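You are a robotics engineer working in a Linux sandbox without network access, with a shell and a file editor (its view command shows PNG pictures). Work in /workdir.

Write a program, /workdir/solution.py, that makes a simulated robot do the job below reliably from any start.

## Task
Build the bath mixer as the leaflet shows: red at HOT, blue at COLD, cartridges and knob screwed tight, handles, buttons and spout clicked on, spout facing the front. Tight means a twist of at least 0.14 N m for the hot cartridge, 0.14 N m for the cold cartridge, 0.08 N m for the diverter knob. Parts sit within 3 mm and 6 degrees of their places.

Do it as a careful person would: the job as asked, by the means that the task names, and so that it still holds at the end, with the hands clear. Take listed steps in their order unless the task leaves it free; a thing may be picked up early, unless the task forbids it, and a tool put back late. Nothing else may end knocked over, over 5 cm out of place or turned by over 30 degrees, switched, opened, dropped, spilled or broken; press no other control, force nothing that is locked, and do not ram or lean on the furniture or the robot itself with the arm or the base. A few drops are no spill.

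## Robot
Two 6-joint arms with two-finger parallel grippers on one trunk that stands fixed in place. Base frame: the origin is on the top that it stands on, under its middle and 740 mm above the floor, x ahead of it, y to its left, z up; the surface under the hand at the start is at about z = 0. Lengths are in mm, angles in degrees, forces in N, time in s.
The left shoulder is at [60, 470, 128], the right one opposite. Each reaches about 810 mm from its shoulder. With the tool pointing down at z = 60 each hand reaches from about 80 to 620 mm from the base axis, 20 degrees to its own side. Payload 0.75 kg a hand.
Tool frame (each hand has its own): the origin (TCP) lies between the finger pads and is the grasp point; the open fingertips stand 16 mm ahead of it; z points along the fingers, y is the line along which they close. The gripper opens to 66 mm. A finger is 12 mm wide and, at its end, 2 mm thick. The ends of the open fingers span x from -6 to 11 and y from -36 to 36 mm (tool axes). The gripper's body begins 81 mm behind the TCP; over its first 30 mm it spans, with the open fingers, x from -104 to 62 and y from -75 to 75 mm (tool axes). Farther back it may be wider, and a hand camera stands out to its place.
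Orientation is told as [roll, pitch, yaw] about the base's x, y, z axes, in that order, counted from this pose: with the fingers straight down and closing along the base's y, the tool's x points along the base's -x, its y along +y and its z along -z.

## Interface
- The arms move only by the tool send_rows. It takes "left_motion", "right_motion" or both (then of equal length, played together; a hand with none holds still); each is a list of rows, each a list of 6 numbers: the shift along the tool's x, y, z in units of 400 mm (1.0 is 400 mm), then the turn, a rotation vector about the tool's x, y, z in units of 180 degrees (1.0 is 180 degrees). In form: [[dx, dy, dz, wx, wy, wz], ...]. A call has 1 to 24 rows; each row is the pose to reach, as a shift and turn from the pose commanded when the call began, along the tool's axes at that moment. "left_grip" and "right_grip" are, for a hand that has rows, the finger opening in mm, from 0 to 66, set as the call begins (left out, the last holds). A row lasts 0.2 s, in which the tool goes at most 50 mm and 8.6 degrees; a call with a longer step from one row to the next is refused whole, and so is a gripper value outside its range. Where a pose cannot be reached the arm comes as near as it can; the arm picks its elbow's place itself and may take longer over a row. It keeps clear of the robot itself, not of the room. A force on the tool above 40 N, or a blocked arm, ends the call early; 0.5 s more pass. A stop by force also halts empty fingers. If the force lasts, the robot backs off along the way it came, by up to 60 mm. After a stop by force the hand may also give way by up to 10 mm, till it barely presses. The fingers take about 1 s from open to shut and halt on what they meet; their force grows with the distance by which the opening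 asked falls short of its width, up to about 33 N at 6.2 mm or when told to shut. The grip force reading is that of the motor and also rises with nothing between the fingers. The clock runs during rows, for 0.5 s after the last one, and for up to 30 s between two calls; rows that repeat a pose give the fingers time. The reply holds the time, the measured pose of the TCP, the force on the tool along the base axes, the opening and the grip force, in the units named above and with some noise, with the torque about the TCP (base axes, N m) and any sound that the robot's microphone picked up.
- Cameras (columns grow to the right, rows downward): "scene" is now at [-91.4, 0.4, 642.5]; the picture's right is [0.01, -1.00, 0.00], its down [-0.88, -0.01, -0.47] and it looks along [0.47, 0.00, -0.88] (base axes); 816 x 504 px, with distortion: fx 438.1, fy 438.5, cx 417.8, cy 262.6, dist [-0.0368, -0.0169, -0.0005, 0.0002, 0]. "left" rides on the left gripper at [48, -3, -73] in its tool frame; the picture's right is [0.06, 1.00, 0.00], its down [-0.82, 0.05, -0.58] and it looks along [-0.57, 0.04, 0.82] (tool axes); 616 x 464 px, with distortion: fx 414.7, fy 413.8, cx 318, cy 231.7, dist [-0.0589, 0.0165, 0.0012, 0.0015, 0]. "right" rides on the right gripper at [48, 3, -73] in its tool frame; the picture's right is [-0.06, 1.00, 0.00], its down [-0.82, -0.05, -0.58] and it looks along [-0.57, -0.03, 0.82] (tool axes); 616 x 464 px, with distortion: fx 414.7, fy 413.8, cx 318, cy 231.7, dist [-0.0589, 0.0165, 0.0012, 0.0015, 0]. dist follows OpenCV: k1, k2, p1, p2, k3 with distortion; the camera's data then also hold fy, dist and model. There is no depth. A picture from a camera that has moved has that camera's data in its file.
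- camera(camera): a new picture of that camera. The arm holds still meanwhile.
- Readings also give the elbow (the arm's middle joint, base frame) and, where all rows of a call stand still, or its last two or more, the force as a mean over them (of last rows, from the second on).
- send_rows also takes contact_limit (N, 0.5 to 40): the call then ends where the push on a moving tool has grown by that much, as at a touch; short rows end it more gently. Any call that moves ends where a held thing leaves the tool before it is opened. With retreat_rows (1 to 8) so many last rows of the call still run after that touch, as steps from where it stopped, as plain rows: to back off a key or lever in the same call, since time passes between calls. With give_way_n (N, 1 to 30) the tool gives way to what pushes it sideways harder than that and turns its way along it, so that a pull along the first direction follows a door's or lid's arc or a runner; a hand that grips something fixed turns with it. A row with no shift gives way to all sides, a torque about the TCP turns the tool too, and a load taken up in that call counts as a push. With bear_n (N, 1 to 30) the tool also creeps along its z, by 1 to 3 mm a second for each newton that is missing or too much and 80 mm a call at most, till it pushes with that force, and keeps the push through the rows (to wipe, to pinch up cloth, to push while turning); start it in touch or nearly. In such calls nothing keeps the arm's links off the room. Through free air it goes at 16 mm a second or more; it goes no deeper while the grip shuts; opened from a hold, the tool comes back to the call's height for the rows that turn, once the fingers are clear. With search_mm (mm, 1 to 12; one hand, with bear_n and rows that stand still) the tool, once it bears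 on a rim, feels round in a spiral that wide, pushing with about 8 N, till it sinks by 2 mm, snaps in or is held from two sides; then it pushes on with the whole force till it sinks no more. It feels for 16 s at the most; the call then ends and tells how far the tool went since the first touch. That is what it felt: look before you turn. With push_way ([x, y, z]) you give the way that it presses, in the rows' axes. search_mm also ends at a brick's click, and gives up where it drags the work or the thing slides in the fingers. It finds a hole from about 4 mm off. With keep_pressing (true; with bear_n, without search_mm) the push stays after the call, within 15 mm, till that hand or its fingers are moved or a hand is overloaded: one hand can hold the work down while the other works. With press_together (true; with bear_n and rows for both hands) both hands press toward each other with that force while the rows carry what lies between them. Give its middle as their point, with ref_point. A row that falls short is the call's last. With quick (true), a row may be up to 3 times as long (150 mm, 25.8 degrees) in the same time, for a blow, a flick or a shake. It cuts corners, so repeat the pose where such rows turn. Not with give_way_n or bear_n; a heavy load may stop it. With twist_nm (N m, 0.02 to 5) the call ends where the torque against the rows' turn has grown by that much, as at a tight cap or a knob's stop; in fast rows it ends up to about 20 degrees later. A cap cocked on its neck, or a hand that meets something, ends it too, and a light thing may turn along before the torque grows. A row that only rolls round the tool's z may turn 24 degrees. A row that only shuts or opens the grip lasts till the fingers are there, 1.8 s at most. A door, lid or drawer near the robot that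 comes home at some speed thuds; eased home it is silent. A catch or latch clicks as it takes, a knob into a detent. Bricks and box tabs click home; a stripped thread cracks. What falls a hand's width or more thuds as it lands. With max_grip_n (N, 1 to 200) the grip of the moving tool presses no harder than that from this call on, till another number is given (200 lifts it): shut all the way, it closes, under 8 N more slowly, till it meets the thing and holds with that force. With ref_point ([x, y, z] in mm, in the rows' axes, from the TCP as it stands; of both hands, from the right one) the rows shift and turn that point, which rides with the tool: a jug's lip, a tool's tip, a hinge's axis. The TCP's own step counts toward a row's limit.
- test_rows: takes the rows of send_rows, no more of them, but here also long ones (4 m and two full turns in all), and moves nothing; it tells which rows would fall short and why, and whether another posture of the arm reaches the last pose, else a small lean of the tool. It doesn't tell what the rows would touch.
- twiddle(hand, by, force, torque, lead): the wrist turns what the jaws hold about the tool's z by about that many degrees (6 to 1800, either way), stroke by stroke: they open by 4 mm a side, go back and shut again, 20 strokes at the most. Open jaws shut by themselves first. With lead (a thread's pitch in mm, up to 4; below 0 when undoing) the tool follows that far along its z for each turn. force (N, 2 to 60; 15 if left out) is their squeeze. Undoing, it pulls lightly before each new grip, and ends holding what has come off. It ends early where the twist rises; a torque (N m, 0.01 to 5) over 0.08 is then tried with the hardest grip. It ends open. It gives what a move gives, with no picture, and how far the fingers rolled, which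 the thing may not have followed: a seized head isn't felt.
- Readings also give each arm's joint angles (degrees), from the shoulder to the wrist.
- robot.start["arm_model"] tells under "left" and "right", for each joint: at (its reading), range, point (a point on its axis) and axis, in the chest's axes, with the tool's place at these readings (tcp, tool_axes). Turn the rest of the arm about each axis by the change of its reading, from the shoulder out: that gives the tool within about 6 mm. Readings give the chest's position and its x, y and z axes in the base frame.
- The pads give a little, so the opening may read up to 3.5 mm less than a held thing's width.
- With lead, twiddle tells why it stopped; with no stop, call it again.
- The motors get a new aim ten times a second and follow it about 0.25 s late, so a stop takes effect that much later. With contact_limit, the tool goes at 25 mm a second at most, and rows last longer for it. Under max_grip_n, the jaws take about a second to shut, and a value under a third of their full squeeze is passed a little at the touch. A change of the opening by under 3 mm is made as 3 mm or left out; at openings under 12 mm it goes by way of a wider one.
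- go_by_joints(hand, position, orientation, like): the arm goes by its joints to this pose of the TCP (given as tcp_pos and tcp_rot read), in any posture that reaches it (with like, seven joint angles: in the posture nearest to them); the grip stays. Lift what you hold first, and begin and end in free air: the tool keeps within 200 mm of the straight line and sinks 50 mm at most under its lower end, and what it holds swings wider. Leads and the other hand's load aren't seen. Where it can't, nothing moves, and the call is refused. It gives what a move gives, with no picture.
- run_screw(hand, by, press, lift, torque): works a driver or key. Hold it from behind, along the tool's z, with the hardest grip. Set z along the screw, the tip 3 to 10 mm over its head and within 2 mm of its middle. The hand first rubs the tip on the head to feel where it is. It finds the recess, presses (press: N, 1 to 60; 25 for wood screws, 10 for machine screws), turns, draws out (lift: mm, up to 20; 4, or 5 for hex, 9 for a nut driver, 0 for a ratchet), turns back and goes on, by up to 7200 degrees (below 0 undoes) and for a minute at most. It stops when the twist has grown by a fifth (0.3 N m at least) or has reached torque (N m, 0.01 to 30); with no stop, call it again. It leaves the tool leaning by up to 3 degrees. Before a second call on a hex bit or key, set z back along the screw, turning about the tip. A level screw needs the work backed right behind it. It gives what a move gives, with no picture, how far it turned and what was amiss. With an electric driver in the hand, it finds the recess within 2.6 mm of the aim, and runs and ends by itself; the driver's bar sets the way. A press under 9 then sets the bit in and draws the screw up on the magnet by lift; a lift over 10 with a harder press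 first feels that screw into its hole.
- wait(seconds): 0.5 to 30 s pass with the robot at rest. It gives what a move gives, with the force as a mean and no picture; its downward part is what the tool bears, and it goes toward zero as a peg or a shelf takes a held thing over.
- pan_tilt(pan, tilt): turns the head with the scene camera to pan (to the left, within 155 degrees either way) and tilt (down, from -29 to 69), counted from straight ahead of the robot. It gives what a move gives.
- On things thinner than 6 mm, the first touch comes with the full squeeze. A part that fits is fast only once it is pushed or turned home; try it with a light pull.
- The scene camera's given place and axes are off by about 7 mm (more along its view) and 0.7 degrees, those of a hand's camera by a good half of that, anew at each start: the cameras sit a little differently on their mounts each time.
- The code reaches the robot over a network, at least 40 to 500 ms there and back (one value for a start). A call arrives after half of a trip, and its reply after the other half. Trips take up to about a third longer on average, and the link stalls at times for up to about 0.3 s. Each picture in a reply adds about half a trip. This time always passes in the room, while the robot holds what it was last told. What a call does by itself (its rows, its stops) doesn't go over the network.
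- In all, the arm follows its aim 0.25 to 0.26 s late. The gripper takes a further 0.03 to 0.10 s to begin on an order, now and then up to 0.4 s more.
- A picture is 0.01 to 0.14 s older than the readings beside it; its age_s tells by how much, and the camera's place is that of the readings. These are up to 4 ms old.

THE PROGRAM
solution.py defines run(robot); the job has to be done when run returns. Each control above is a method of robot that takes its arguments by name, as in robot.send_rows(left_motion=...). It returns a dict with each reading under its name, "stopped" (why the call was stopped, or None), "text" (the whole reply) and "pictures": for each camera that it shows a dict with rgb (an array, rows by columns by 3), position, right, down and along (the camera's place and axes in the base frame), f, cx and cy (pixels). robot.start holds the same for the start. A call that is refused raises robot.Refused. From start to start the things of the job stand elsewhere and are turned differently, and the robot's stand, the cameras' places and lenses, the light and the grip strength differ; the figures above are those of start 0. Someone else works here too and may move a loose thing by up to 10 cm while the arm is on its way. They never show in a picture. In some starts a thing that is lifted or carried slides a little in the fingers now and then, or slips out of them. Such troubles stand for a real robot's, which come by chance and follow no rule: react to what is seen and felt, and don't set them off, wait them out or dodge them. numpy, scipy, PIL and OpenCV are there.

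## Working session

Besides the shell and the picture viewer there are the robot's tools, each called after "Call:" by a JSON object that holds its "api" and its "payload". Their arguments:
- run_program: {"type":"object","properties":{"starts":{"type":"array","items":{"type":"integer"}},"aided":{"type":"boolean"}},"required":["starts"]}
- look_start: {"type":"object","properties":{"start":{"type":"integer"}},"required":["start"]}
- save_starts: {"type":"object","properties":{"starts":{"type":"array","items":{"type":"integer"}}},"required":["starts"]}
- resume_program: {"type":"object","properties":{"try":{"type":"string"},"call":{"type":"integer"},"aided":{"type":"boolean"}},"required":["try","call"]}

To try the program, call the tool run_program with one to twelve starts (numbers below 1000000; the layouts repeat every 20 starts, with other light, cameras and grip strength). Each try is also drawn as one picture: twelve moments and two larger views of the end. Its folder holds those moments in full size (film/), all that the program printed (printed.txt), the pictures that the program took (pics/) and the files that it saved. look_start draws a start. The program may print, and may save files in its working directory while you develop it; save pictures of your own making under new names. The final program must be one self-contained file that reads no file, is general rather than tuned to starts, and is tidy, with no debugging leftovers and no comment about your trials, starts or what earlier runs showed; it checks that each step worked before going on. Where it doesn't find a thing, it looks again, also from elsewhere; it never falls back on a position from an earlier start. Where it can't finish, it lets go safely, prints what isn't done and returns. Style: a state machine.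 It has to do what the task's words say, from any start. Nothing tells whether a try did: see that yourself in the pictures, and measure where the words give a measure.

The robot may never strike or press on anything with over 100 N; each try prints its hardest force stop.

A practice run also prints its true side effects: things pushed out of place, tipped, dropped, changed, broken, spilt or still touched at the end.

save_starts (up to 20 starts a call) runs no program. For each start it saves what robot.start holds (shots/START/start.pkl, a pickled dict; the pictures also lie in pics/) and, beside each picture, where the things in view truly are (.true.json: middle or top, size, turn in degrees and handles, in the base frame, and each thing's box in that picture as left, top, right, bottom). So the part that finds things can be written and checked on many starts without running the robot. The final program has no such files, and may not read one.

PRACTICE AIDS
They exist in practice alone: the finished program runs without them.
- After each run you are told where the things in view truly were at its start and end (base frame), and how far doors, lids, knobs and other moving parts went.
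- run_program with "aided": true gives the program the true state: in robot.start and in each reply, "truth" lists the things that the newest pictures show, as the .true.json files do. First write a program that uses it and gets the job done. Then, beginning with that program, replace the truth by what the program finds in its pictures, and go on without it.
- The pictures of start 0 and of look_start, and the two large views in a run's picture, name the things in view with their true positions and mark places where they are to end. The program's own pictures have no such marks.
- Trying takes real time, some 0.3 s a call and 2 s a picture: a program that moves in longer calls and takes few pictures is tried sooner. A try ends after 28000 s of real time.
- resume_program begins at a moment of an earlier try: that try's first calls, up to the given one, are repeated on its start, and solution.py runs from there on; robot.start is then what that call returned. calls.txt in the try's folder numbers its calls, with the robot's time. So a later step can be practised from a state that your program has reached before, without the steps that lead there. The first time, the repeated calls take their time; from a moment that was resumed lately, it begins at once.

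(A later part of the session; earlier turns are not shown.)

View /workdir/pics/a.png

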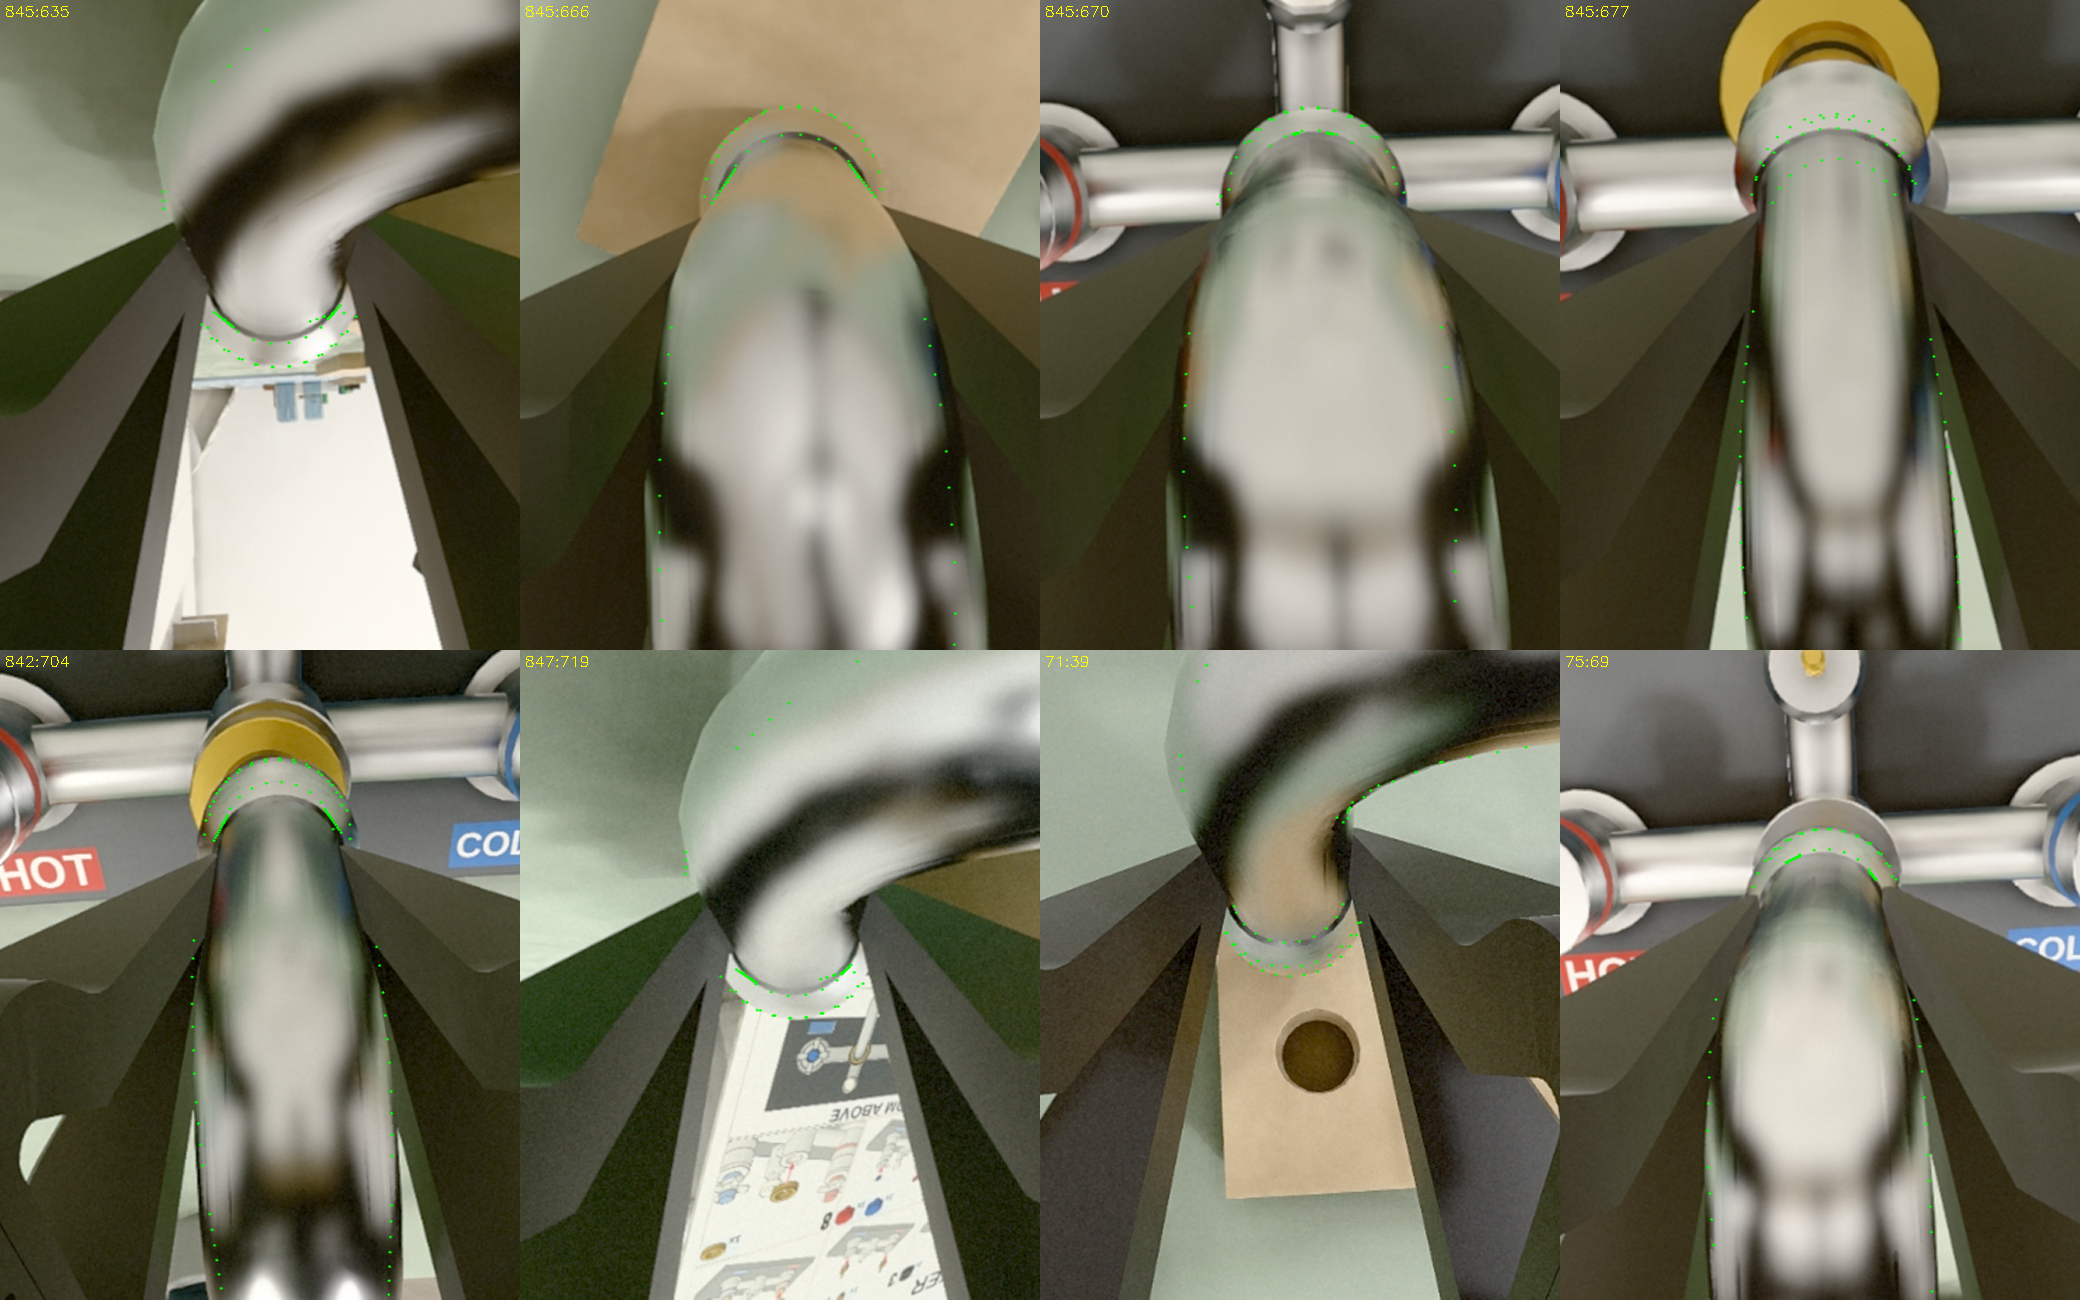

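```bash
cd /workdir/dev; wc -l src/*; cat src/40_arm*
```

```text
   13 src/00_head.py
  215 src/10_geometry.py
  250 src/20_vision.py
   61 src/30_body.py
  143 src/35_parts.py
   67 src/36_finding.py
  290 src/40_arm.py
  112 src/50_table.py
   34 src/55_steps.py
  218 src/60_planning.py
  558 src/70_job.py
 1961 total
# ---------------------------------------------------------------- an arm with its gripper and camera

# Corners of the finger on the tool's +y side, from the plane that it closes to: the near and far
# end of the tip, the tip's outer corner, and one point each up its outer and its far edge.
FINGER = np.array([[8.3, 0.07, 16], [-1.47, -0.13, 15.6], [8.3, 1.7, 16], [14.45, 15.2, -15], [-23.6, 6.05, -45]])
OPEN = 66.0
TIPS = 16.0
JOINT_LOW = np.array([-170, -95, 25, -100, 8, -171])
JOINT_HIGH = np.array([170, 66, 168, 100, 120, 171])

# The room that a hand takes: its fingers' cross sections (z, x from, x to, thickness) and its body.
FINGER_SECTIONS = np.array([[16, -2, 9, 2], [-15, -13, 15, 16], [-45, -24, 21, 27], [-81, -35, 28, 40]])
FINGER_SKIN = np.array([[x, y, z] for a, b in zip(FINGER_SECTIONS, FINGER_SECTIONS[1:])
                        for z, low, high, thickness in np.linspace(a, b, 5)
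                        for x in np.linspace(low, high, 4) for y in (0, thickness)])
HAND = [Box(Pose([0, 0, -96]), (40, 75, 15)), Box(Pose([-52, 0, -111]), (52, 34, 30)),
        Box(Pose([50, 0, -86]), (15, 24, 25)), Rod([0, 0, -111], [0, 0, -225], 42)]
HAND_SKIN = np.vstack([solid.skin(22) for solid in HAND])


def fingers(gap):
    return [(FINGER + [0, gap / 2, 0]) * [1, side, 1] for side in (1, -1)]


def finger_outline(gap):
    curves = []
    for near, far, outer, outer_up, far_up in fingers(gap):
        curves += [line(near, far, 10, 0.12), line(near, outer, 2, 0.35),
                   line(outer, outer_up, 24, 0.04), line(far, far_up, 24, 0.04)]
    return np.vstack(curves)


class Chain:
    """The arm's kinematics; joints are heading, shoulder, elbow, forearm roll, wrist, tool roll."""

    def __init__(self, model, chest):
        points = np.array(model["point"], float)
        upper = points[3] - points[1]
        self.shoulder = points[1] + np.round(chest)
        self.upper, self.fore = norm(upper), norm(points[5] - points[3])
        self.hand = norm(model["tcp"] - points[5])
        self.crook = angle_between(upper, Z) * np.sign(upper @ np.cross(model["axis"][1], Z)) - model["at"][1]

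    def forward(self, q):
        plane = rotation(q[0] * Z)
        upper, fore = plane @ rotation((q[1] + self.crook) * Y), plane @ rotation((q[1] + q[2]) * Y)
        R = fore @ rotation(q[3] * Z) @ rotation(q[4] * Y) @ rotation(q[5] * Z)
        return Pose(self.shoulder + self.upper * upper[:, 2] + self.fore * fore[:, 2] + self.hand * R[:, 2], R)

    def points(self, q):
        """The elbow, the wrist and the TCP."""
        elbow = self.shoulder + self.upper * rotation(q[0] * Z) @ rotation((q[1] + self.crook) * Y) @ Z
        return np.vstack([elbow, self.forward(q)([-self.hand * Z, 0 * Z])])

    def links(self, q):
        """The upper arm and the forearm."""
        elbow, wrist, _ = self.points(q)
        return [Rod(self.shoulder, elbow, 50), Rod(elbow, wrist, 38)]

    def levers(self, q):
        """For each joint, in m, the levers of weights at the elbow, the wrist and the TCP."""
        heights = self.points(q)[:, 2]
        return np.array([heights - self.points(q + step)[:, 2] for step in 0.1 * np.eye(6)]) / np.radians(100)

    def inverse(self, pose):
        """The joints for a pose, with the elbow up; out of reach, those of the stretched arm."""
        wrist = pose.p - self.hand * pose.R[:, 2] - self.shoulder
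        cosine = (wrist @ wrist - self.upper ** 2 - self.fore ** 2) / (2 * self.upper * self.fore)
        bend = np.arccos(np.clip(cosine, -1, 1))
        raised = np.arctan2(self.fore * np.sin(bend), self.upper + self.fore * np.cos(bend))
        shoulder = angle_between(wrist, Z) - np.degrees(raised) - self.crook
        elbow = np.degrees(bend) + self.crook
        rest = (rotation(heading(wrist) * Z) @ rotation((shoulder + elbow) * Y)).T @ pose.R
        return np.array([heading(wrist), shoulder, elbow, heading(rest[:, 2]),
                         angle_between(rest[:, 2], Z), heading([-rest[2, 0], rest[2, 1]])])


# What may be wrong in an arm's readings, and by about how much: the zeros of the joints, the place
# and lean of the shoulder, the place and lean of the camera on the hand.
ERRORS = np.array([0.9, 0.3, 0.3, 2.5, 2.5, 3.0, 8, 8, 1.5, 0.3, 0.3, 0.4, 0.2, 0.7, 0.25, 0.25])

# The soft joints: the arm's weights at the elbow, the wrist and the TCP in N, how far each joint
# gives to a N m, and how far it trails its command, by itself and as a share of its sag.
WEIGHTS = np.array([7.5, 5.3, 3.2])
GIVE = np.array([0.45, 0.19, 0.21, 0.6, 0.3, 0.5])
PLAY, LOADED_PLAY = np.array([0.1, 0.3, 0.2, 0.09, 0.13, 0.1]), 0.48
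LEVER = np.radians([450, 500, 380, 200, 200, 40])       # mm at the fingertips to a degree


class Arm:
    """One arm. Poses going in and out are true ones, as far as the calibration knows them."""

    def __init__(self, robot, side):
        self.robot, self.side = robot, side
        self.chain = Chain(robot.start["arm_model"][side], robot.start["chest position"])
        self.errors = np.zeros(len(ERRORS))
        self.sightings = []
        self.sounds = ""
        self.note(robot.start)
        self.sense = np.zeros(6)        # which way each joint went last
        self.aim = self.command(self.q)
        self.fit_mount(View(robot.start["pictures"][side]))

    def note(self, reply):
        self.reply = reply
        roll, pitch, yaw = reply[self.side + "_tcp_rot"]
        axes = rotation(yaw * Z) @ rotation(pitch * Y) @ rotation(roll * X) @ DOWN
        self.q = self.chain.inverse(Pose(reply[self.side + "_tcp_pos"], axes))
        self.gap = reply[self.side + "_finger_gap"]
        self.twist = reply[self.side + "_moment"][2]
        self.push = reply[self.side + "_wrist_force"][2]
        self.sounds += "".join(line for line in reply.get("text", "").splitlines() if line.startswith("heard"))

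    # ---- the camera and the calibration

    def fit_mount(self, view):
        """Finds the camera's place on the hand from the fingers in its picture."""
        view.pose = self.chain.forward(self.q).inv() @ view.pose
        guesses = nearer_and_farther(view, [Pose()], range(-11, 12, 2))
        tips = finger_outline(self.gap)
        guess = search(view, lambda eye: tips[tips[:, 2] > 0], guesses, 34)[0]
        fit = refine(view, lambda eye: tips, guess, (3, 3, 4), 0.25, reaches=(6, 3, 2), prior=Pose(),
                     pivot=view.eye)
        self.mount = fit.pose.inv() @ view.pose
        return fit

    def look(self):
        view = View(self.robot.camera(camera=self.side)["pictures"][self.side])
        self.place_view(view)
        return view

    def place_view(self, view):
        view.pose = self.mount
        covered = np.zeros((view.height, view.width), np.uint8)
        share = np.linspace(0, 1, 12)[:, None]
        for side, (near, far, outer, outer_up, far_up) in zip((1, -1), fingers(self.gap)):
            edge = view.project(np.vstack([far_up + (far - far_up) * share, near,
                                           outer + (outer_up - outer) * share * 1.25]))
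            beyond = view.width / 2 + side * view.width
            edge = np.vstack([edge, [beyond, edge[-1, 1]], [beyond, 2 * view.height],
                              [edge[0, 0], 2 * view.height]])
            cv2.fillPoly(covered, [np.round(edge).astype(np.int32)], 1)
        view.clear = cv2.dilate(covered, np.ones((9, 9), np.uint8)) == 0
        view.pose = self.tool @ self.camera(self.errors)

    def base(self, errors):
        return Pose(errors[6:9]).turned(rotation([*errors[9:11], 0]), self.chain.shoulder)

    def actual(self, q, errors=None):
        errors = self.errors if errors is None else errors
        return self.base(errors) @ self.chain.forward(q + errors[:6])

    def camera(self, errors):
        """The camera's pose on the tool."""
        return Pose(errors[11:14], rotation([*errors[14:16], 0])) @ self.mount

    def joints(self, pose):
        """The readings that the joints give when the tool truly is at the pose."""
        return self.chain.inverse(self.base(self.errors).inv() @ pose) - self.errors[:6]

    @property
    def tool(self):
        return self.actual(self.q)

    def calibrate(self, fit, known):
        """Learns from a thing at a known pose, just fitted about its origin in a picture."""
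        firmness = np.linalg.inv(np.linalg.inv(fit.information + 1e-6 * np.eye(6))
                                 + np.diag(np.repeat([0.5, 0.12], 3) ** 2))
        in_camera = (self.tool @ self.camera(self.errors)).inv() @ fit.pose
        self.sightings.append((self.q, in_camera, known, np.linalg.cholesky(firmness).T))

        def misses(scaled):
            out = [scaled]
            for q, seen, there, weight in self.sightings:
                pose = self.actual(q, scaled * ERRORS) @ self.camera(scaled * ERRORS) @ seen
                miss = weight @ np.r_[pose.p - there.p, rotation_vector(pose.R @ there.R.T)]
                out.append(miss / (1 + miss @ miss / 25) ** 0.25)
            return np.concatenate(out)

        self.errors = least_squares(misses, self.errors / ERRORS, max_nfev=8).x * ERRORS

    # ---- the room that it needs

    def reaches(self, pose):
        q = self.joints(pose)
        return bool(np.all((q > JOINT_LOW) & (q < JOINT_HIGH)))

    def solids(self):
        both = Box(Pose([0, 0, -32]), (25, self.gap / 2 + 25, 48))
        return self.chain.links(self.q) + [solid.at(self.tool) for solid in HAND + [both]]

    def room(self, q, gap, solids, load=None):
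        """The distance to each solid at these joints; the hand's body keeps a margin of its own."""
        tool = self.actual(q)
        finger = FINGER_SKIN + [0, gap / 2, 0]
        near = np.vstack([finger, finger * [1, -1, 1]] + ([] if load is None else [load]))
        far = np.vstack([tool(HAND_SKIN), self.chain.links(q)[1].skin(60)])
        return np.minimum(gaps(tool(near), solids), gaps(far, solids) - 6)

    # ---- moving

    def send(self, aims, grip=None, **options):
        """Commands the joints of aims, one row each. Tells whether the call ran to its end."""
        start = self.chain.forward(self.aim).inv()
        steps = [start @ self.chain.forward(q) for q in aims]
        options[self.side + "_motion"] = [np.r_[step.p / 400, rotation_vector(step.R) / 180].tolist()
                                          for step in steps]
        if grip is not None:
            options[self.side + "_grip"] = float(np.clip(grip, 0, OPEN))
        self.note(self.robot.send_rows(**options))
        self.aim = self.q.copy() if self.reply["stopped"] else aims[-1]
        return not self.reply["stopped"]

    def rows(self, start, end, pace=44.0):
        """Aims that lead from start to end in steps that a row can make."""
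        jump = self.chain.forward(start).inv() @ self.chain.forward(end)
        turn = np.abs(end - start)
        turns = turn[5] / 22 if turn[:5].max() < 1e-6 else max(norm(rotation_vector(jump.R)), turn.max()) / 7.5
        return list(np.linspace(start, end, int(max(norm(jump.p) / pace, turns)) + 2)[1:])

    def command(self, q, push=0.0):
        """The aim that brings the joints to q, against sag and play, and makes the tool push straight down."""
        sag = GIVE * (self.chain.levers(q) @ (WEIGHTS - [0, 0, push]))
        return q - sag + self.sense * (PLAY + LOADED_PLAY * np.abs(sag))

    def lead(self, path, pace=44.0, push=0.0):
        """Runs the joints along a path. Tells whether they were not stopped."""
        aims, last = [self.aim], self.q
        for q in path:
            self.sense = np.where(np.abs(q - last) * LEVER > 0.15, np.sign(q - last), self.sense)
            aims += self.rows(aims[-1], self.command(q, push), pace)
            last = q
        aims.append(aims[-1])
        return all(self.send(aims[k:k + 24]) for k in range(1, len(aims), 24))

    def follow(self, path, pace=44.0):
        """Leads through free air, where the end of the move tells what the command truly is."""
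        free = self.lead(path, pace)
        if free:
            self.aim = self.command(self.q)
        return free

    def straight(self, start, end, spacing=24.0):
        """The path of the joints on a straight line between two poses."""
        count = int(max(norm(end.p - start.p) / spacing, norm(rotation_vector(end.R @ start.R.T)) / 6)) + 1
        return [self.joints(start.toward(end, share)) for share in np.arange(1, count + 1) / count]

    def move(self, pose, spacing=24.0):
        return self.follow(self.straight(self.tool, pose, spacing))

    def settle(self, pose, sideways=0.8, along=1.5, tries=6):
        """Moves to the pose and corrects till the fingertips are that near their place."""
        for _ in range(tries):
            miss = (pose.inv() @ self.tool)(TIPS * Z) - TIPS * Z
            if norm(miss[:2]) < sideways and abs(miss[2]) < along:
                break
            self.move(pose, 10)

    def creep(self, pose, pace=3.0):
        """Adds to the command what is missing to the pose; in touch, that makes the tool press."""
        return self.send(self.rows(self.aim, self.aim + self.joints(pose) - self.q, pace)[-24:])

    def bear(self, pose, push):
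        """Goes slowly to a pose that may be in touch, pushing down with about that force."""
        return self.lead([self.joints(pose)], 3.0, push)

    def relax(self):
        """Takes all push out of the command."""
        self.sense = np.zeros(6)
        self.lead([self.q])

    def seek(self):
        """Pushes lightly straight down, feeling round for a hole."""
        if self.send([self.aim] * 3, bear_n=10, search_mm=4, push_way=(-Z @ self.tool.R).tolist()):
            # Only a stop takes back what the search has added to the command.
            self.send(self.rows(self.aim, self.joints(self.tool.shifted(-12 * Z)) - self.q + self.aim, 1.5),
                      contact_limit=0.5)

    def roll(self, by, **options):
        return self.send(self.rows(self.aim, self.aim + [0, 0, 0, 0, 0, by]), **options)

    def open(self, gap):
        self.send([self.aim], gap)

    def shut(self, force=200):
        self.send([self.aim], 0, max_grip_n=force)
        self.pause()

    def pause(self):
        self.send([self.aim] * 3)
```

```bash
cd /workdir/dev; cat src/70_job* | head -330
```

```text
# ---------------------------------------------------------------- the job

class State(Enum):
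    SURVEY = auto()         # find the body and the leaflet with the head camera
    CALIBRATE = auto()      # learn each arm's errors from pictures of the body
    SEARCH = auto()         # find the loose things with the head camera
    SCOUT = auto()          # look for a missing part with the hand cameras
    CHOOSE = auto()         # take the next step of the leaflet, a part and a plan for it
    APPROACH = auto()       # go over the part and find it with the hand camera
    GRASP = auto()
    CARRY = auto()
    SET_DOWN = auto()       # stand it on the table for the other arm or another grip
    NEST = auto()           # stand the spout in its block
    INSERT = auto()
    SCREW = auto()
    PRESS = auto()          # press it home in the grip
    PUSH = auto()           # press it home with the fingertips
    CHECK = auto()          # let go and see that the part is home
    FINISH = auto()
    END = auto()


class Trouble(Exception):
    """Something did not work; the state tells where to go on."""

    def __init__(self, what, state):
        super().__init__(what)
        self.state = state


HEAD_VIEWS = ((0, 58), (25, 55), (-25, 55), (0, 45), (55, 62), (-55, 62), (0, 69))
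MOST_TROUBLES = 10          # in one step
SCREW_GRIP = 15             # N; the jaws slip on a part before its thread can come to harm
MOST_PUSH = 32              # N


class Job:
    def __init__(self, robot):
        self.robot = robot
        self.arms = [Arm(robot, "left"), Arm(robot, "right")]
        self.table = Table([arm.chain.shoulder for arm in self.arms])
        self.planner = Planner(self.table, self.arms)
        self.steps = LEAFLET
        self.plan = None
        self.held = None            # the pose of the thing in the hand, in the tool's frame
        self.fast = False           # this step's part is screwed tight or has clicked
        self.parked = set()
        self.troubles = 0

    def run(self, state=State.SURVEY):
        while state is not State.END:
            #D state = dev_state(self, state)
            try:
                state = getattr(self, state.name.lower())()
            except (Trouble, self.robot.Refused) as trouble:
                print(f"{self.step.name if self.step else 'end'}: {trouble}")
                self.troubles += 1
                state = getattr(trouble, "state", State.SEARCH)
                if self.troubles > MOST_TROUBLES:
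                    state = State.FINISH if self.troubles < MOST_TROUBLES + 4 else State.END
        undone = [step.name for step in self.steps if step not in self.table.mounted]
        print("Not done: " + ", ".join(undone) if undone else "The mixer is built.")

    @property
    def step(self):
        return next((step for step in self.steps if step not in self.table.mounted), None)

    @property
    def arm(self):
        return self.plan.arm

    @property
    def thing(self):
        return self.plan.thing

    def candidates(self):
        """The loose parts that may do for this step, the likeliest first."""
        step = self.step
        side = self.table.body.R[:, 1] * np.sign(step.at[1])
        things = [thing for thing in self.table.all_of(step.shape) if thing.colour != -step.colour or not step.colour]
        return sorted(things, key=lambda thing: (-abs(thing.colour), -thing.moves, -thing.redness * step.colour,
                                                 -thing.pose.p @ side))

    # ---- getting about

    def travel(self, arm, goal):
        """Takes an arm to a pose, after the other one has made way."""
        for other in self.arms:
            if other is not arm:
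                self.park(other)
        self.parked.discard(arm)
        self.go(arm, goal)

    def go(self, arm, goal):
        carrying = self.held is not None and arm is self.arm
        load = self.held(self.thing.shape.hull) if carrying else None
        solids = self.table.solids() + [solid for other in self.arms if other is not arm for solid in other.solids()]
        legs = route(arm, goal, solids, load)
        if legs is None:
            arm.move(aloft(arm, arm.tool, min(arm.tool.p[2] + 40, 260)))
            raise Trouble("no free way for the arm", State.SEARCH)
        for leg in legs:
            if not arm.follow(leg, 32 if carrying else 44):
                stop = arm.reply["stopped"]
                #D dev_reply(arm)
                self.feel_held()
                raise Trouble(f"the arm was {stop}", State.SEARCH)

    def park(self, arm):
        if arm not in self.parked:
            side = np.sign(arm.chain.shoulder[1])
            self.go(arm, Pose(arm.chain.shoulder + [110, 190 * side, 110], rotation(60 * side * Z) @ DOWN))
            self.parked.add(arm)

    # ---- looking

    def head_views(self):
        """Pictures of the head camera from one direction after another, set right by the body in them."""
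        for arm in self.arms:
            self.park(arm)
        for pan, tilt in HEAD_VIEWS:
            self.robot.pan_tilt(pan=pan, tilt=tilt)
            view = View(self.robot.camera(camera="scene")["pictures"]["scene"])
            view.screens = [solid for arm in self.arms for solid in arm.solids()]
            fit = find_body(view, self.table.assembly_outline)
            #D dev('head', fit.pose.p, fit.pose.yaw, fit.support, fit.count)
            if fit.support > 0.4:
                moved = norm((fit.pose.p - self.table.body.p)[:2]) > 14
                if moved or abs(wrap(fit.pose.yaw - self.table.body.yaw)) > 3:
                    self.table.body = Pose.upright(fit.pose.p * [1, 1, 0], fit.pose.yaw)
                view.pose = view.pose.shifted(self.table.body.p - fit.pose.p)
                yield view

    def sight_body(self, view):
        """The body as a hand's picture shows it, level, and true at the place of this step."""
        body, outline = self.table.body, self.table.assembly_outline
        at = np.array([*self.step.at, self.step.entry])
        for doubt in (1, 3):
            fit = fit_body(view, outline, body, doubt, view.screens)
            fit = refine(view, outline, fit.pose, 3 * doubt, 0.3 * doubt, view.screens, (2,), body)
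            #D dev('body', fit.pose(at) - body(at), wrap(fit.pose.yaw - body.yaw), fit.support, fit.count)
            if fit.support > 0.38 and fit.count > 40:
                seen = Pose.upright(fit.pose(at), fit.pose.yaw) @ Pose(-at)
                self.table.body = Pose(seen.p * [1, 1, 0], seen.R)
                return seen
        self.arm.move(self.arm.tool.shifted(self.clearance() * Z), 10)
        raise Trouble("the body is not where it was", State.SEARCH)

    def clearance(self):
        """How far the hand has to go up for its part to be clear of the place of this step."""
        return 0 if self.held is None else max(self.plan.step.over + HOVER - (self.arm.tool @ self.held).p[2], 0)

    def sight_held(self, margin=0.1):
        """Measures how the thing lies in the hand. Gives the picture."""
        arm, shape = self.arm, self.thing.shape
        self.feel_held()
        view = arm.look()
        pose, view.pose = view.pose, arm.camera(arm.errors)
        screens = [solid.at(arm.tool.inv()) for solid in self.table.assembly()[1:] + [
            block.solids[0] for block in self.table.all_of(*NESTS)] if solid.distance(view.eye[None])[0] > 0]
        kept = judged(view, shape, refine(view, shape.outline, self.held, 0.3, 0.3, screens, (2,)))
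        searches = (((-3, 0, 3), (-5, 0, 5), 6), ((-8, -4, 0, 4, 8), range(-24, 25, 8), 10))
        for slides, pitches, reach in (((0,), (0,), 4),) if shape is SPOUT else searches:
            guesses = [self.held.turned(rotation(pitch * Y), PAD_MIDDLE * Z).shifted(slide * Z)
                       for slide in slides for pitch in pitches]
            slack = ((2, 1, 2), (0.5, 1, 1)) if shape is SPOUT else ((3, 1, 4), (1, 3, 3))
            seen = fit_thing(view, shape, guesses, reach, screens, *slack, level=False, keep=6)
            #D dev('held', seen.pose.p - self.held.p, rotation_vector(seen.pose.R @ self.held.R.T), seen.support, kept.support, seen.score, seen.redness, arm.gap)
            if seen.evidence > max(0.4, kept.evidence + margin):
                self.held, kept = seen.pose, seen
            if kept.support > 0.55:
                break
            margin = 0.15
        self.thing.note_colour(kept.redness)
        view.pose, view.screens = pose, shape.at(arm.tool @ self.held)
        return view

    def sight_target(self):
        """Looks at the held part and at its place. Gives the tool's pose that sets it there."""
        plan = self.plan
        yaw = plan.target.yaw - self.table.body.yaw
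        body = self.sight_body(self.sight_held())
        plan.target = body @ Pose.upright([*plan.step.at, plan.step.rest], yaw)
        return plan.target @ self.held.inv()

    # ---- handling

    def feel_held(self):
        """Raises a trouble if the thing has left the hand."""
        if self.held is None:
            return
        if self.arm.reply["stopped"]:
            self.arm.pause()
        if self.arm.gap < self.thing.shape.width - 7:
            over_place = self.plan.step is self.step and norm((self.arm.tool.p - self.plan.target.p)[:2]) < 20
            self.held, self.table.carried, self.table.spilt = None, [], True
            raise Trouble("the part slipped out of the hand", State.CHECK if over_place else State.SEARCH)

    def take(self, thing, grip):
        """Goes down on a thing that the hand stands over, and grips it."""
        arm, tool = self.arm, thing.pose @ grip
        arm.settle(backed_off(arm, thing, tool), 2, 6, 2)
        arm.move(tool @ Pose(-4 * Z), 12)
        arm.settle(tool)
        #D dev('at grasp', (tool.inv() @ arm.tool).p)
        arm.shut()
        #D dev('grip', arm.gap, arm.reply[arm.side + '_gripper_force'])
        if not -6 < arm.gap - thing.shape.width < 5:
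            gap = arm.gap
            self.let_go(thing.pose)
            raise Trouble(f"the jaws closed to {gap:.0f} mm", State.CHOOSE)
        self.held = arm.tool.inv() @ thing.pose
        self.held.p[1] = grip.inv().p[1]
        self.table.loose.remove(thing)
        self.table.carried = [thing]

    def let_go(self, pose):
        """Leaves the thing at that pose and draws the hand back."""
        arm, thing = self.arm, self.thing
        arm.relax()
        arm.open(thing.shape.width + 14)
        thing.pose, self.held, self.table.carried = pose, None, []
        if thing not in self.table.loose:
            self.table.loose.append(thing)
        arm.move(backed_off(arm, thing, arm.tool), 12)

    def lower(self, tool, touch=None):
        """Lowers the tool to that pose or till it bears lightly; it lines up over the height touch first."""
        arm = self.arm

        def height():
            return arm.tool.p[2] - tool.p[2]

        if touch is not None:
            if height() > touch + HOVER + 6:
                arm.move(tool.shifted((touch + HOVER + 2) * Z), 8)
            for _ in range(6):
                if height() < touch + (7 if norm((arm.tool.p - tool.p)[:2]) < 0.5 else 3):
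                    break
                arm.creep(arm.tool.toward(tool.shifted((height() - 3) * Z), 0.8))
            #D dev('lined up', arm.tool.p - tool.p - touch * Z)
        excess = 0.0
        while height() > 0.5 and excess < 9:
            before, down = height(), min(height() + 1.5, 11 - excess)
            if not arm.creep(tool.shifted((before - down) * Z)):
                break
            excess = max(excess + down - (before - height()), 0)
            #D dev('lowered', arm.tool.p - tool.p, excess, arm.push)
        self.feel_held()

    def press_down(self):
        """Pushes ever harder, till the part clicks or the push is as hard as it may be."""
        arm = self.arm
        for _ in range(9):
            if self.clicked() or arm.push > (MOST_PUSH if self.step.clicks else 12):
                break
            if not arm.creep(arm.tool.shifted(-6 * Z)):
                break
            #D dev('press', arm.tool.p - (self.plan.target @ self.plan.grip).p, arm.reply[arm.side + '_wrist_force'], arm.gap, arm.sounds)
        self.fast = self.clicked()

    def clicked(self):
        return self.step.clicks and "snap" in self.arm.sounds

    def regrip(self, tool, roll):
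        """Opens, rolls back to that angle about the axis of the tool at this pose, and grips again."""
        arm = self.arm
        arm.open(self.step.shape.width + 13)
        arm.roll(roll - arm.q[5])
        axis = tool(PAD_MIDDLE * Z)
        tool = arm.actual(np.r_[arm.joints(tool)[:5], roll])
        arm.settle(tool.shifted(axis - tool(PAD_MIDDLE * Z)), 1.2, 2.2, 3)
        arm.shut(SCREW_GRIP)

    def tighten(self, friction):
        """Turns on in small steps. Tells whether the twist has grown to what is wanted."""
        arm = self.arm
        for _ in range(14):
            if arm.twist - friction >= self.step.twist or arm.aim[5] > 168:
                break
            arm.roll(3)
            #D dev('tighten', arm.q[5], arm.twist, friction, arm.gap)
        return arm.twist - friction >= self.step.twist

    # ---- the states

    def survey(self):
        for view in self.head_views():
            leaflet = find_leaflet(view)
            self.table.leaflet = leaflet_solids(leaflet) if leaflet else []
            return State.CALIBRATE
        raise Trouble("the mixer body is not in sight", State.SURVEY)

    def calibrate(self):
        body = self.table.body
        for arm in self.arms:
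            arm.sightings = []
            out = (body.p - arm.chain.shoulder) * [1, 1, 0]
            radius = min(norm(out) - 70, 460)
            for back, height, turn, doubt in ((0, 200, 0, 5), (120, 170, 15, 2)):
                place = arm.chain.shoulder * [1, 1, 0] + unit(out) * (radius - back) + height * Z
                self.travel(arm, Pose(place, rotation((heading(out) + turn) * Z) @ DOWN))
                fit = fit_body(arm.look(), self.table.assembly_outline, body, doubt)
                #D dev('calibrate', fit.pose.p - body.p, fit.support, fit.count)
                if fit.support < 0.45:
                    raise Trouble("the hand camera does not find the body", State.SURVEY)
                arm.calibrate(fit, body)
        return State.SEARCH

    def search(self):
        if not all(arm.sightings for arm in self.arms):
            return State.SURVEY
        for count, view in enumerate(self.head_views()):
            self.table.confirm(view)
            self.table.survey(view)
            #D dev_table(self)
            enough = self.held is not None or self.candidates()
            if enough and (count >= 2 or not any(self.table.missing(shape) for shape in STOCK)):
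                break
        self.feel_held()
        return State.CHOOSE if self.held is not None or self.candidates() else State.SCOUT

    def scout(self):
        self.table.refuted = []
        for arm in self.arms:
            out = heading(self.table.body.p - arm.chain.shoulder)
            inward = -np.sign(arm.chain.shoulder[1])
            for turn, radius in ((0, 440), (22, 330), (-22, 440), (-48, 340), (0, 220)):
                bearing = rotation((out + turn * inward) * Z)
                self.travel(arm, Pose(arm.chain.shoulder * [1, 1, 0] + bearing @ [radius, 0, 210], bearing @ DOWN))
```

```bash
cd /workdir/dev; cat src/70_job* | tail -n +331
```

```text
                self.table.survey(arm.look(), [self.step.shape])
                #D dev_table(self)
                if self.candidates():
                    return State.CHOOSE
        self.table.spilt = True
        self.troubles += 3
        raise Trouble("the part is not in sight", State.SEARCH)

    def choose(self):
        step = self.step
        if step is None:
            return State.FINISH
        if self.held is not None:
            self.plan_for_held()
            return State.CARRY
        if not self.candidates():
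            return State.SEARCH
        self.plan_for(self.candidates()[0])
        return State.APPROACH

    def plan_for(self, thing):
        plan = self.planner.mounting(self.step, thing)
        if plan is None:
            self.forget(thing)
            raise Trouble("no hand can take the part", State.SEARCH)
        self.plan = plan
        #D dev_plan(self)

    def plan_for_held(self):
        arm, thing, step, grip = self.arm, self.thing, self.step, self.held.inv()
        wanted = thing.colour != -step.colour or not step.colour
        plan = self.planner.fitting(arm, thing, grip, step) if wanted and thing.pose.tilt < 20 else None
        plan = plan or self.planner.relay(arm, thing, grip, self.planner.finishes(step, thing, False))
        if plan is None:
            raise Trouble("no place for the part in the hand", State.SEARCH)
        self.plan = plan
        #D dev_plan(self)

    def forget(self, thing):
        self.table.loose.remove(thing)
        self.table.refuted.append(thing)

    def approach(self):
        arm, thing = self.arm, self.thing
        self.travel(arm, overlook(arm, thing, self.plan.grip))
        arm.open(opening(thing.shape))
        view = arm.look()
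        if not self.table.update(view, thing, 22):
            self.forget(thing)
            raise Trouble("the part is not where it was", State.SEARCH)
        if thing not in self.candidates()[:1]:
            return State.CHOOSE
        self.plan_for(thing)
        return State.GRASP if self.arm is arm else State.APPROACH

    def grasp(self):
        arm, thing, grip = self.arm, self.thing, self.plan.grip
        self.travel(arm, backed_off(arm, thing, thing.pose @ grip))
        if not self.table.update(arm.look(), thing, 6):
            raise Trouble("the part is not under the hand", State.APPROACH)
        if thing not in self.candidates():
            return State.CHOOSE
        lift = self.planner.lift(thing)
        self.take(thing, grip)
        arm.move(arm.tool.shifted(lift * Z), 12)
        self.sight_held(-0.05)
        return State.CARRY

    def carry(self):
        slid = self.plan.grip @ self.held
        if (norm(slid.p) > 3.5 or norm(rotation_vector(slid.R)) > 5
                or self.plan.step is self.step and self.thing.colour == -self.step.colour != 0):
            self.plan_for_held()
        arm, plan = self.arm, self.plan
        step = plan.step
        height = step.over - step.rest + HOVER if step else self.planner.lift(Thing(self.thing.shape, plan.target)) + 7
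        self.travel(arm, aloft(arm, plan.target.shifted(height * Z) @ self.held.inv(), 0))
        return State.NEST if step is NESTING else State.INSERT if step else State.SET_DOWN

    def set_down(self):
        target = self.plan.target
        self.sight_held()
        self.lower(target.shifted(-1.5 * Z) @ self.held.inv(), 1.5)
        self.thing.moves += 1
        self.let_go(Pose((self.arm.tool @ self.held).p * [1, 1, 0] + target.p * Z, target.R))
        return State.CHOOSE if self.troubles <= MOST_TROUBLES else State.FINISH

    def nest(self):
        arm, block = self.arm, self.table.all_of(SPOUT_BLOCK)[0]
        depth, yaw = NESTING.entry - NESTING.rest, self.plan.target.yaw - block.pose.yaw
        # Past the hole, the camera sees it between the fingers.
        arm.move(aloft(arm, arm.tool.shifted(10 * Z + 26 * unit(arm.tool.R[:, 0] * [1, 1, 0])), 0), 12)
        if not self.table.update(self.sight_held(), block, 15, 0.3):
            raise Trouble("the block is not where it was", State.SEARCH)
        target = block.pose @ Pose.upright([*NESTING.at, NESTING.rest], yaw)
        tool = target @ self.held.inv()
        above = tool.shifted((depth + HOVER) * Z)
        arm.settle(above, 1.5, 4, 2)
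        self.lower(tool, depth)
        if arm.tool.p[2] - tool.p[2] > 6:
            arm.seek()
            #D dev_reply(arm)
            self.lower(tool)
        if arm.tool.p[2] - tool.p[2] > 8:
            arm.relax()
            arm.move(above, 10)
            raise Trouble("the spout does not go into its block", State.NEST)
        self.let_go(target.shifted((NESTING.home - NESTING.rest) * Z))
        return State.CHOOSE

    def insert(self):
        arm, step = self.arm, self.plan.step
        depth, self.fast, arm.sounds = step.entry - step.rest, False, ""
        for _ in range(3):
            tool = self.sight_target()
            above = tool.shifted((step.over + HOVER - step.rest) * Z)
            if norm((above.p - arm.tool.p)[:2]) < 4 and norm(rotation_vector(above.R @ arm.tool.R.T)) < 3:
                break
            if not arm.reaches(above) or not arm.reaches(tool):
                raise Trouble("the place is out of reach in this grip", State.CHOOSE)
            arm.settle(above, 1.5, 4, 2)
        self.lower(tool, depth)
        for last in (False, True):
            tool = self.sight_target()
            short = arm.tool.p[2] - tool.p[2]
            #D dev('inserted', arm.tool.p - tool.p, arm.sounds)
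            if short < 2.6 or self.clicked() or last and short < depth - 8:
                break
            if last:
                arm.relax()
                arm.move(arm.tool.shifted(self.clearance() * Z), 10)
                raise Trouble(f"the part stopped {short:.0f} mm short", State.INSERT)
            arm.seek()
            #D dev_reply(arm)
            self.lower(tool)
        return State.SCREW if step.twist else State.PRESS if step.clicks else State.CHECK

    def screw(self):
        arm, step, shape = self.arm, self.step, self.step.shape
        start, turned, frictions = self.plan.target @ self.plan.grip, 0.0, []
        arm.relax()
        arm.shut(SCREW_GRIP)
        while turned < (step.rest - step.home) / step.pitch * 360 + 700 and arm.gap > shape.width - 5:
            before = arm.q[5]
            free = arm.roll(140 - arm.aim[5], twist_nm=0.12)
            turned += arm.q[5] - before
            #D dev('stroke', turned, arm.twist, arm.tool.p - start.p, arm.gap, arm.reply['stopped'] and 'stopped')
            if free:
                frictions.append(arm.twist)
            elif self.tighten(float(np.clip(np.median(frictions or [0]), 0, 0.08))):
                self.fast = True
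                break
            sunk = min(turned / 360 * step.pitch, self.plan.target.p[2] - step.home)
            back = shape.period * ((arm.q[5] + 165) // shape.period)
            self.regrip(start.shifted(-(sunk + 0.5) * Z), arm.q[5] - back)
        self.plan.target = Pose.upright(self.plan.target.p, (arm.tool @ self.held).yaw)
        return State.CHECK

    def press(self):
        self.press_down()
        return State.CHECK

    def push(self):
        arm, thing = self.arm, self.thing
        gap, height = thing.shape.crown
        arm.open(gap)
        self.lower(thing.pose.shifted((height - thing.shape.tips) * Z) @ self.plan.grip, 0)
        self.press_down()
        return State.CHECK

    def check(self):
        arm, step, thing, shape = self.arm, self.step, self.thing, self.step.shape
        self.let_go(self.plan.target)
        view = arm.look()
        view.screens = thing.solids
        body = self.sight_body(view)
        home = Pose.upright(body([*step.at, step.home]), thing.pose.yaw)
        seen = sight_on_body(view, step, home, self.table.assembly())
        #D dev('check', seen and seen.pose.p - home.p, seen and wrap(seen.pose.yaw - body.yaw, shape.period or 1), seen and seen.support, seen and seen.score, seen and seen.redness, self.fast)
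        if seen is None:
            self.table.loose.remove(thing)
            self.table.spilt = True
            raise Trouble("the part is not on the body", State.SEARCH)
        thing.pose = self.plan.target = seen.pose
        thing.moves += 1
        aside, high = norm((seen.pose.p - home.p)[:2]), seen.pose.p[2] - home.p[2]
        askew = abs(wrap(seen.pose.yaw - body.yaw, shape.period)) if step.clicks and shape.period else 0
        if aside > 2.6 or askew > 5 or high > max(step.entry - step.home - 2, 3):
            raise Trouble(f"the part is {aside:.0f} mm aside, {high:.0f} mm high, {askew:.0f} degrees askew",
                          State.CHOOSE)
        if step.twist and (high > 3 or not self.fast):
            self.take(thing, self.plan.grip)
            raise Trouble("the part is not screwed home", State.SCREW)
        if not self.fast and (step.clicks or high > 2.6):
            raise Trouble("the part is not pressed home", State.PUSH if shape.crown else State.CHOOSE)
        self.table.loose.remove(thing)
        self.table.mounted[step] = Thing(shape, Pose.upright([*step.at, step.home], seen.pose.yaw - body.yaw))
        self.troubles = 0
        print(f"{step.name}: mounted")
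        return State.CHOOSE

    def finish(self):
        if self.held is not None:
            self.arm.move(self.arm.tool.shifted(self.planner.lift(self.thing) * Z), 10)
            self.plan = Plan(self.arm, self.thing, self.held.inv(), self.thing.pose, 0)     # back where it was
            return State.CARRY
        for arm in self.arms:
            self.park(arm)
        return State.END


def sight_on_body(view, step, home, screens):
    """The part of a step where it has been let go, at its home or above it; None if it is not there."""
    rises = np.arange(0, step.entry - step.home + 3, 3)
    if step.shape is SEAT:
        # A seat at home is too deep to be seen well, but it blackens the bore and leaves the rim bright.
        top = Pose.upright(home((PORT_TOP - step.home) * Z), heading(home.p - view.eye))
        far_rim = top(corners(24, 13.5, 0, -60)[:9])
        if np.sum(view.match("black", far_rim)) < 2.5:
            return Thing(SEAT, home) if np.sum(view.match("black", top(corners(12, 6, -2)))) > 9 else None
        rises = rises[rises > 14]
    reach, shift = (6, (4, 4, 1)) if step.shape in (COLLAR, SEAT) else (2, (0.7, 0.7, 4))
    seen = fit_thing(view, step.shape, [home.shifted(rise * Z) for rise in rises], reach, screens, shift)
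    return seen if seen.support > 0.4 else None


def run(robot):
    Job(robot).run()
```

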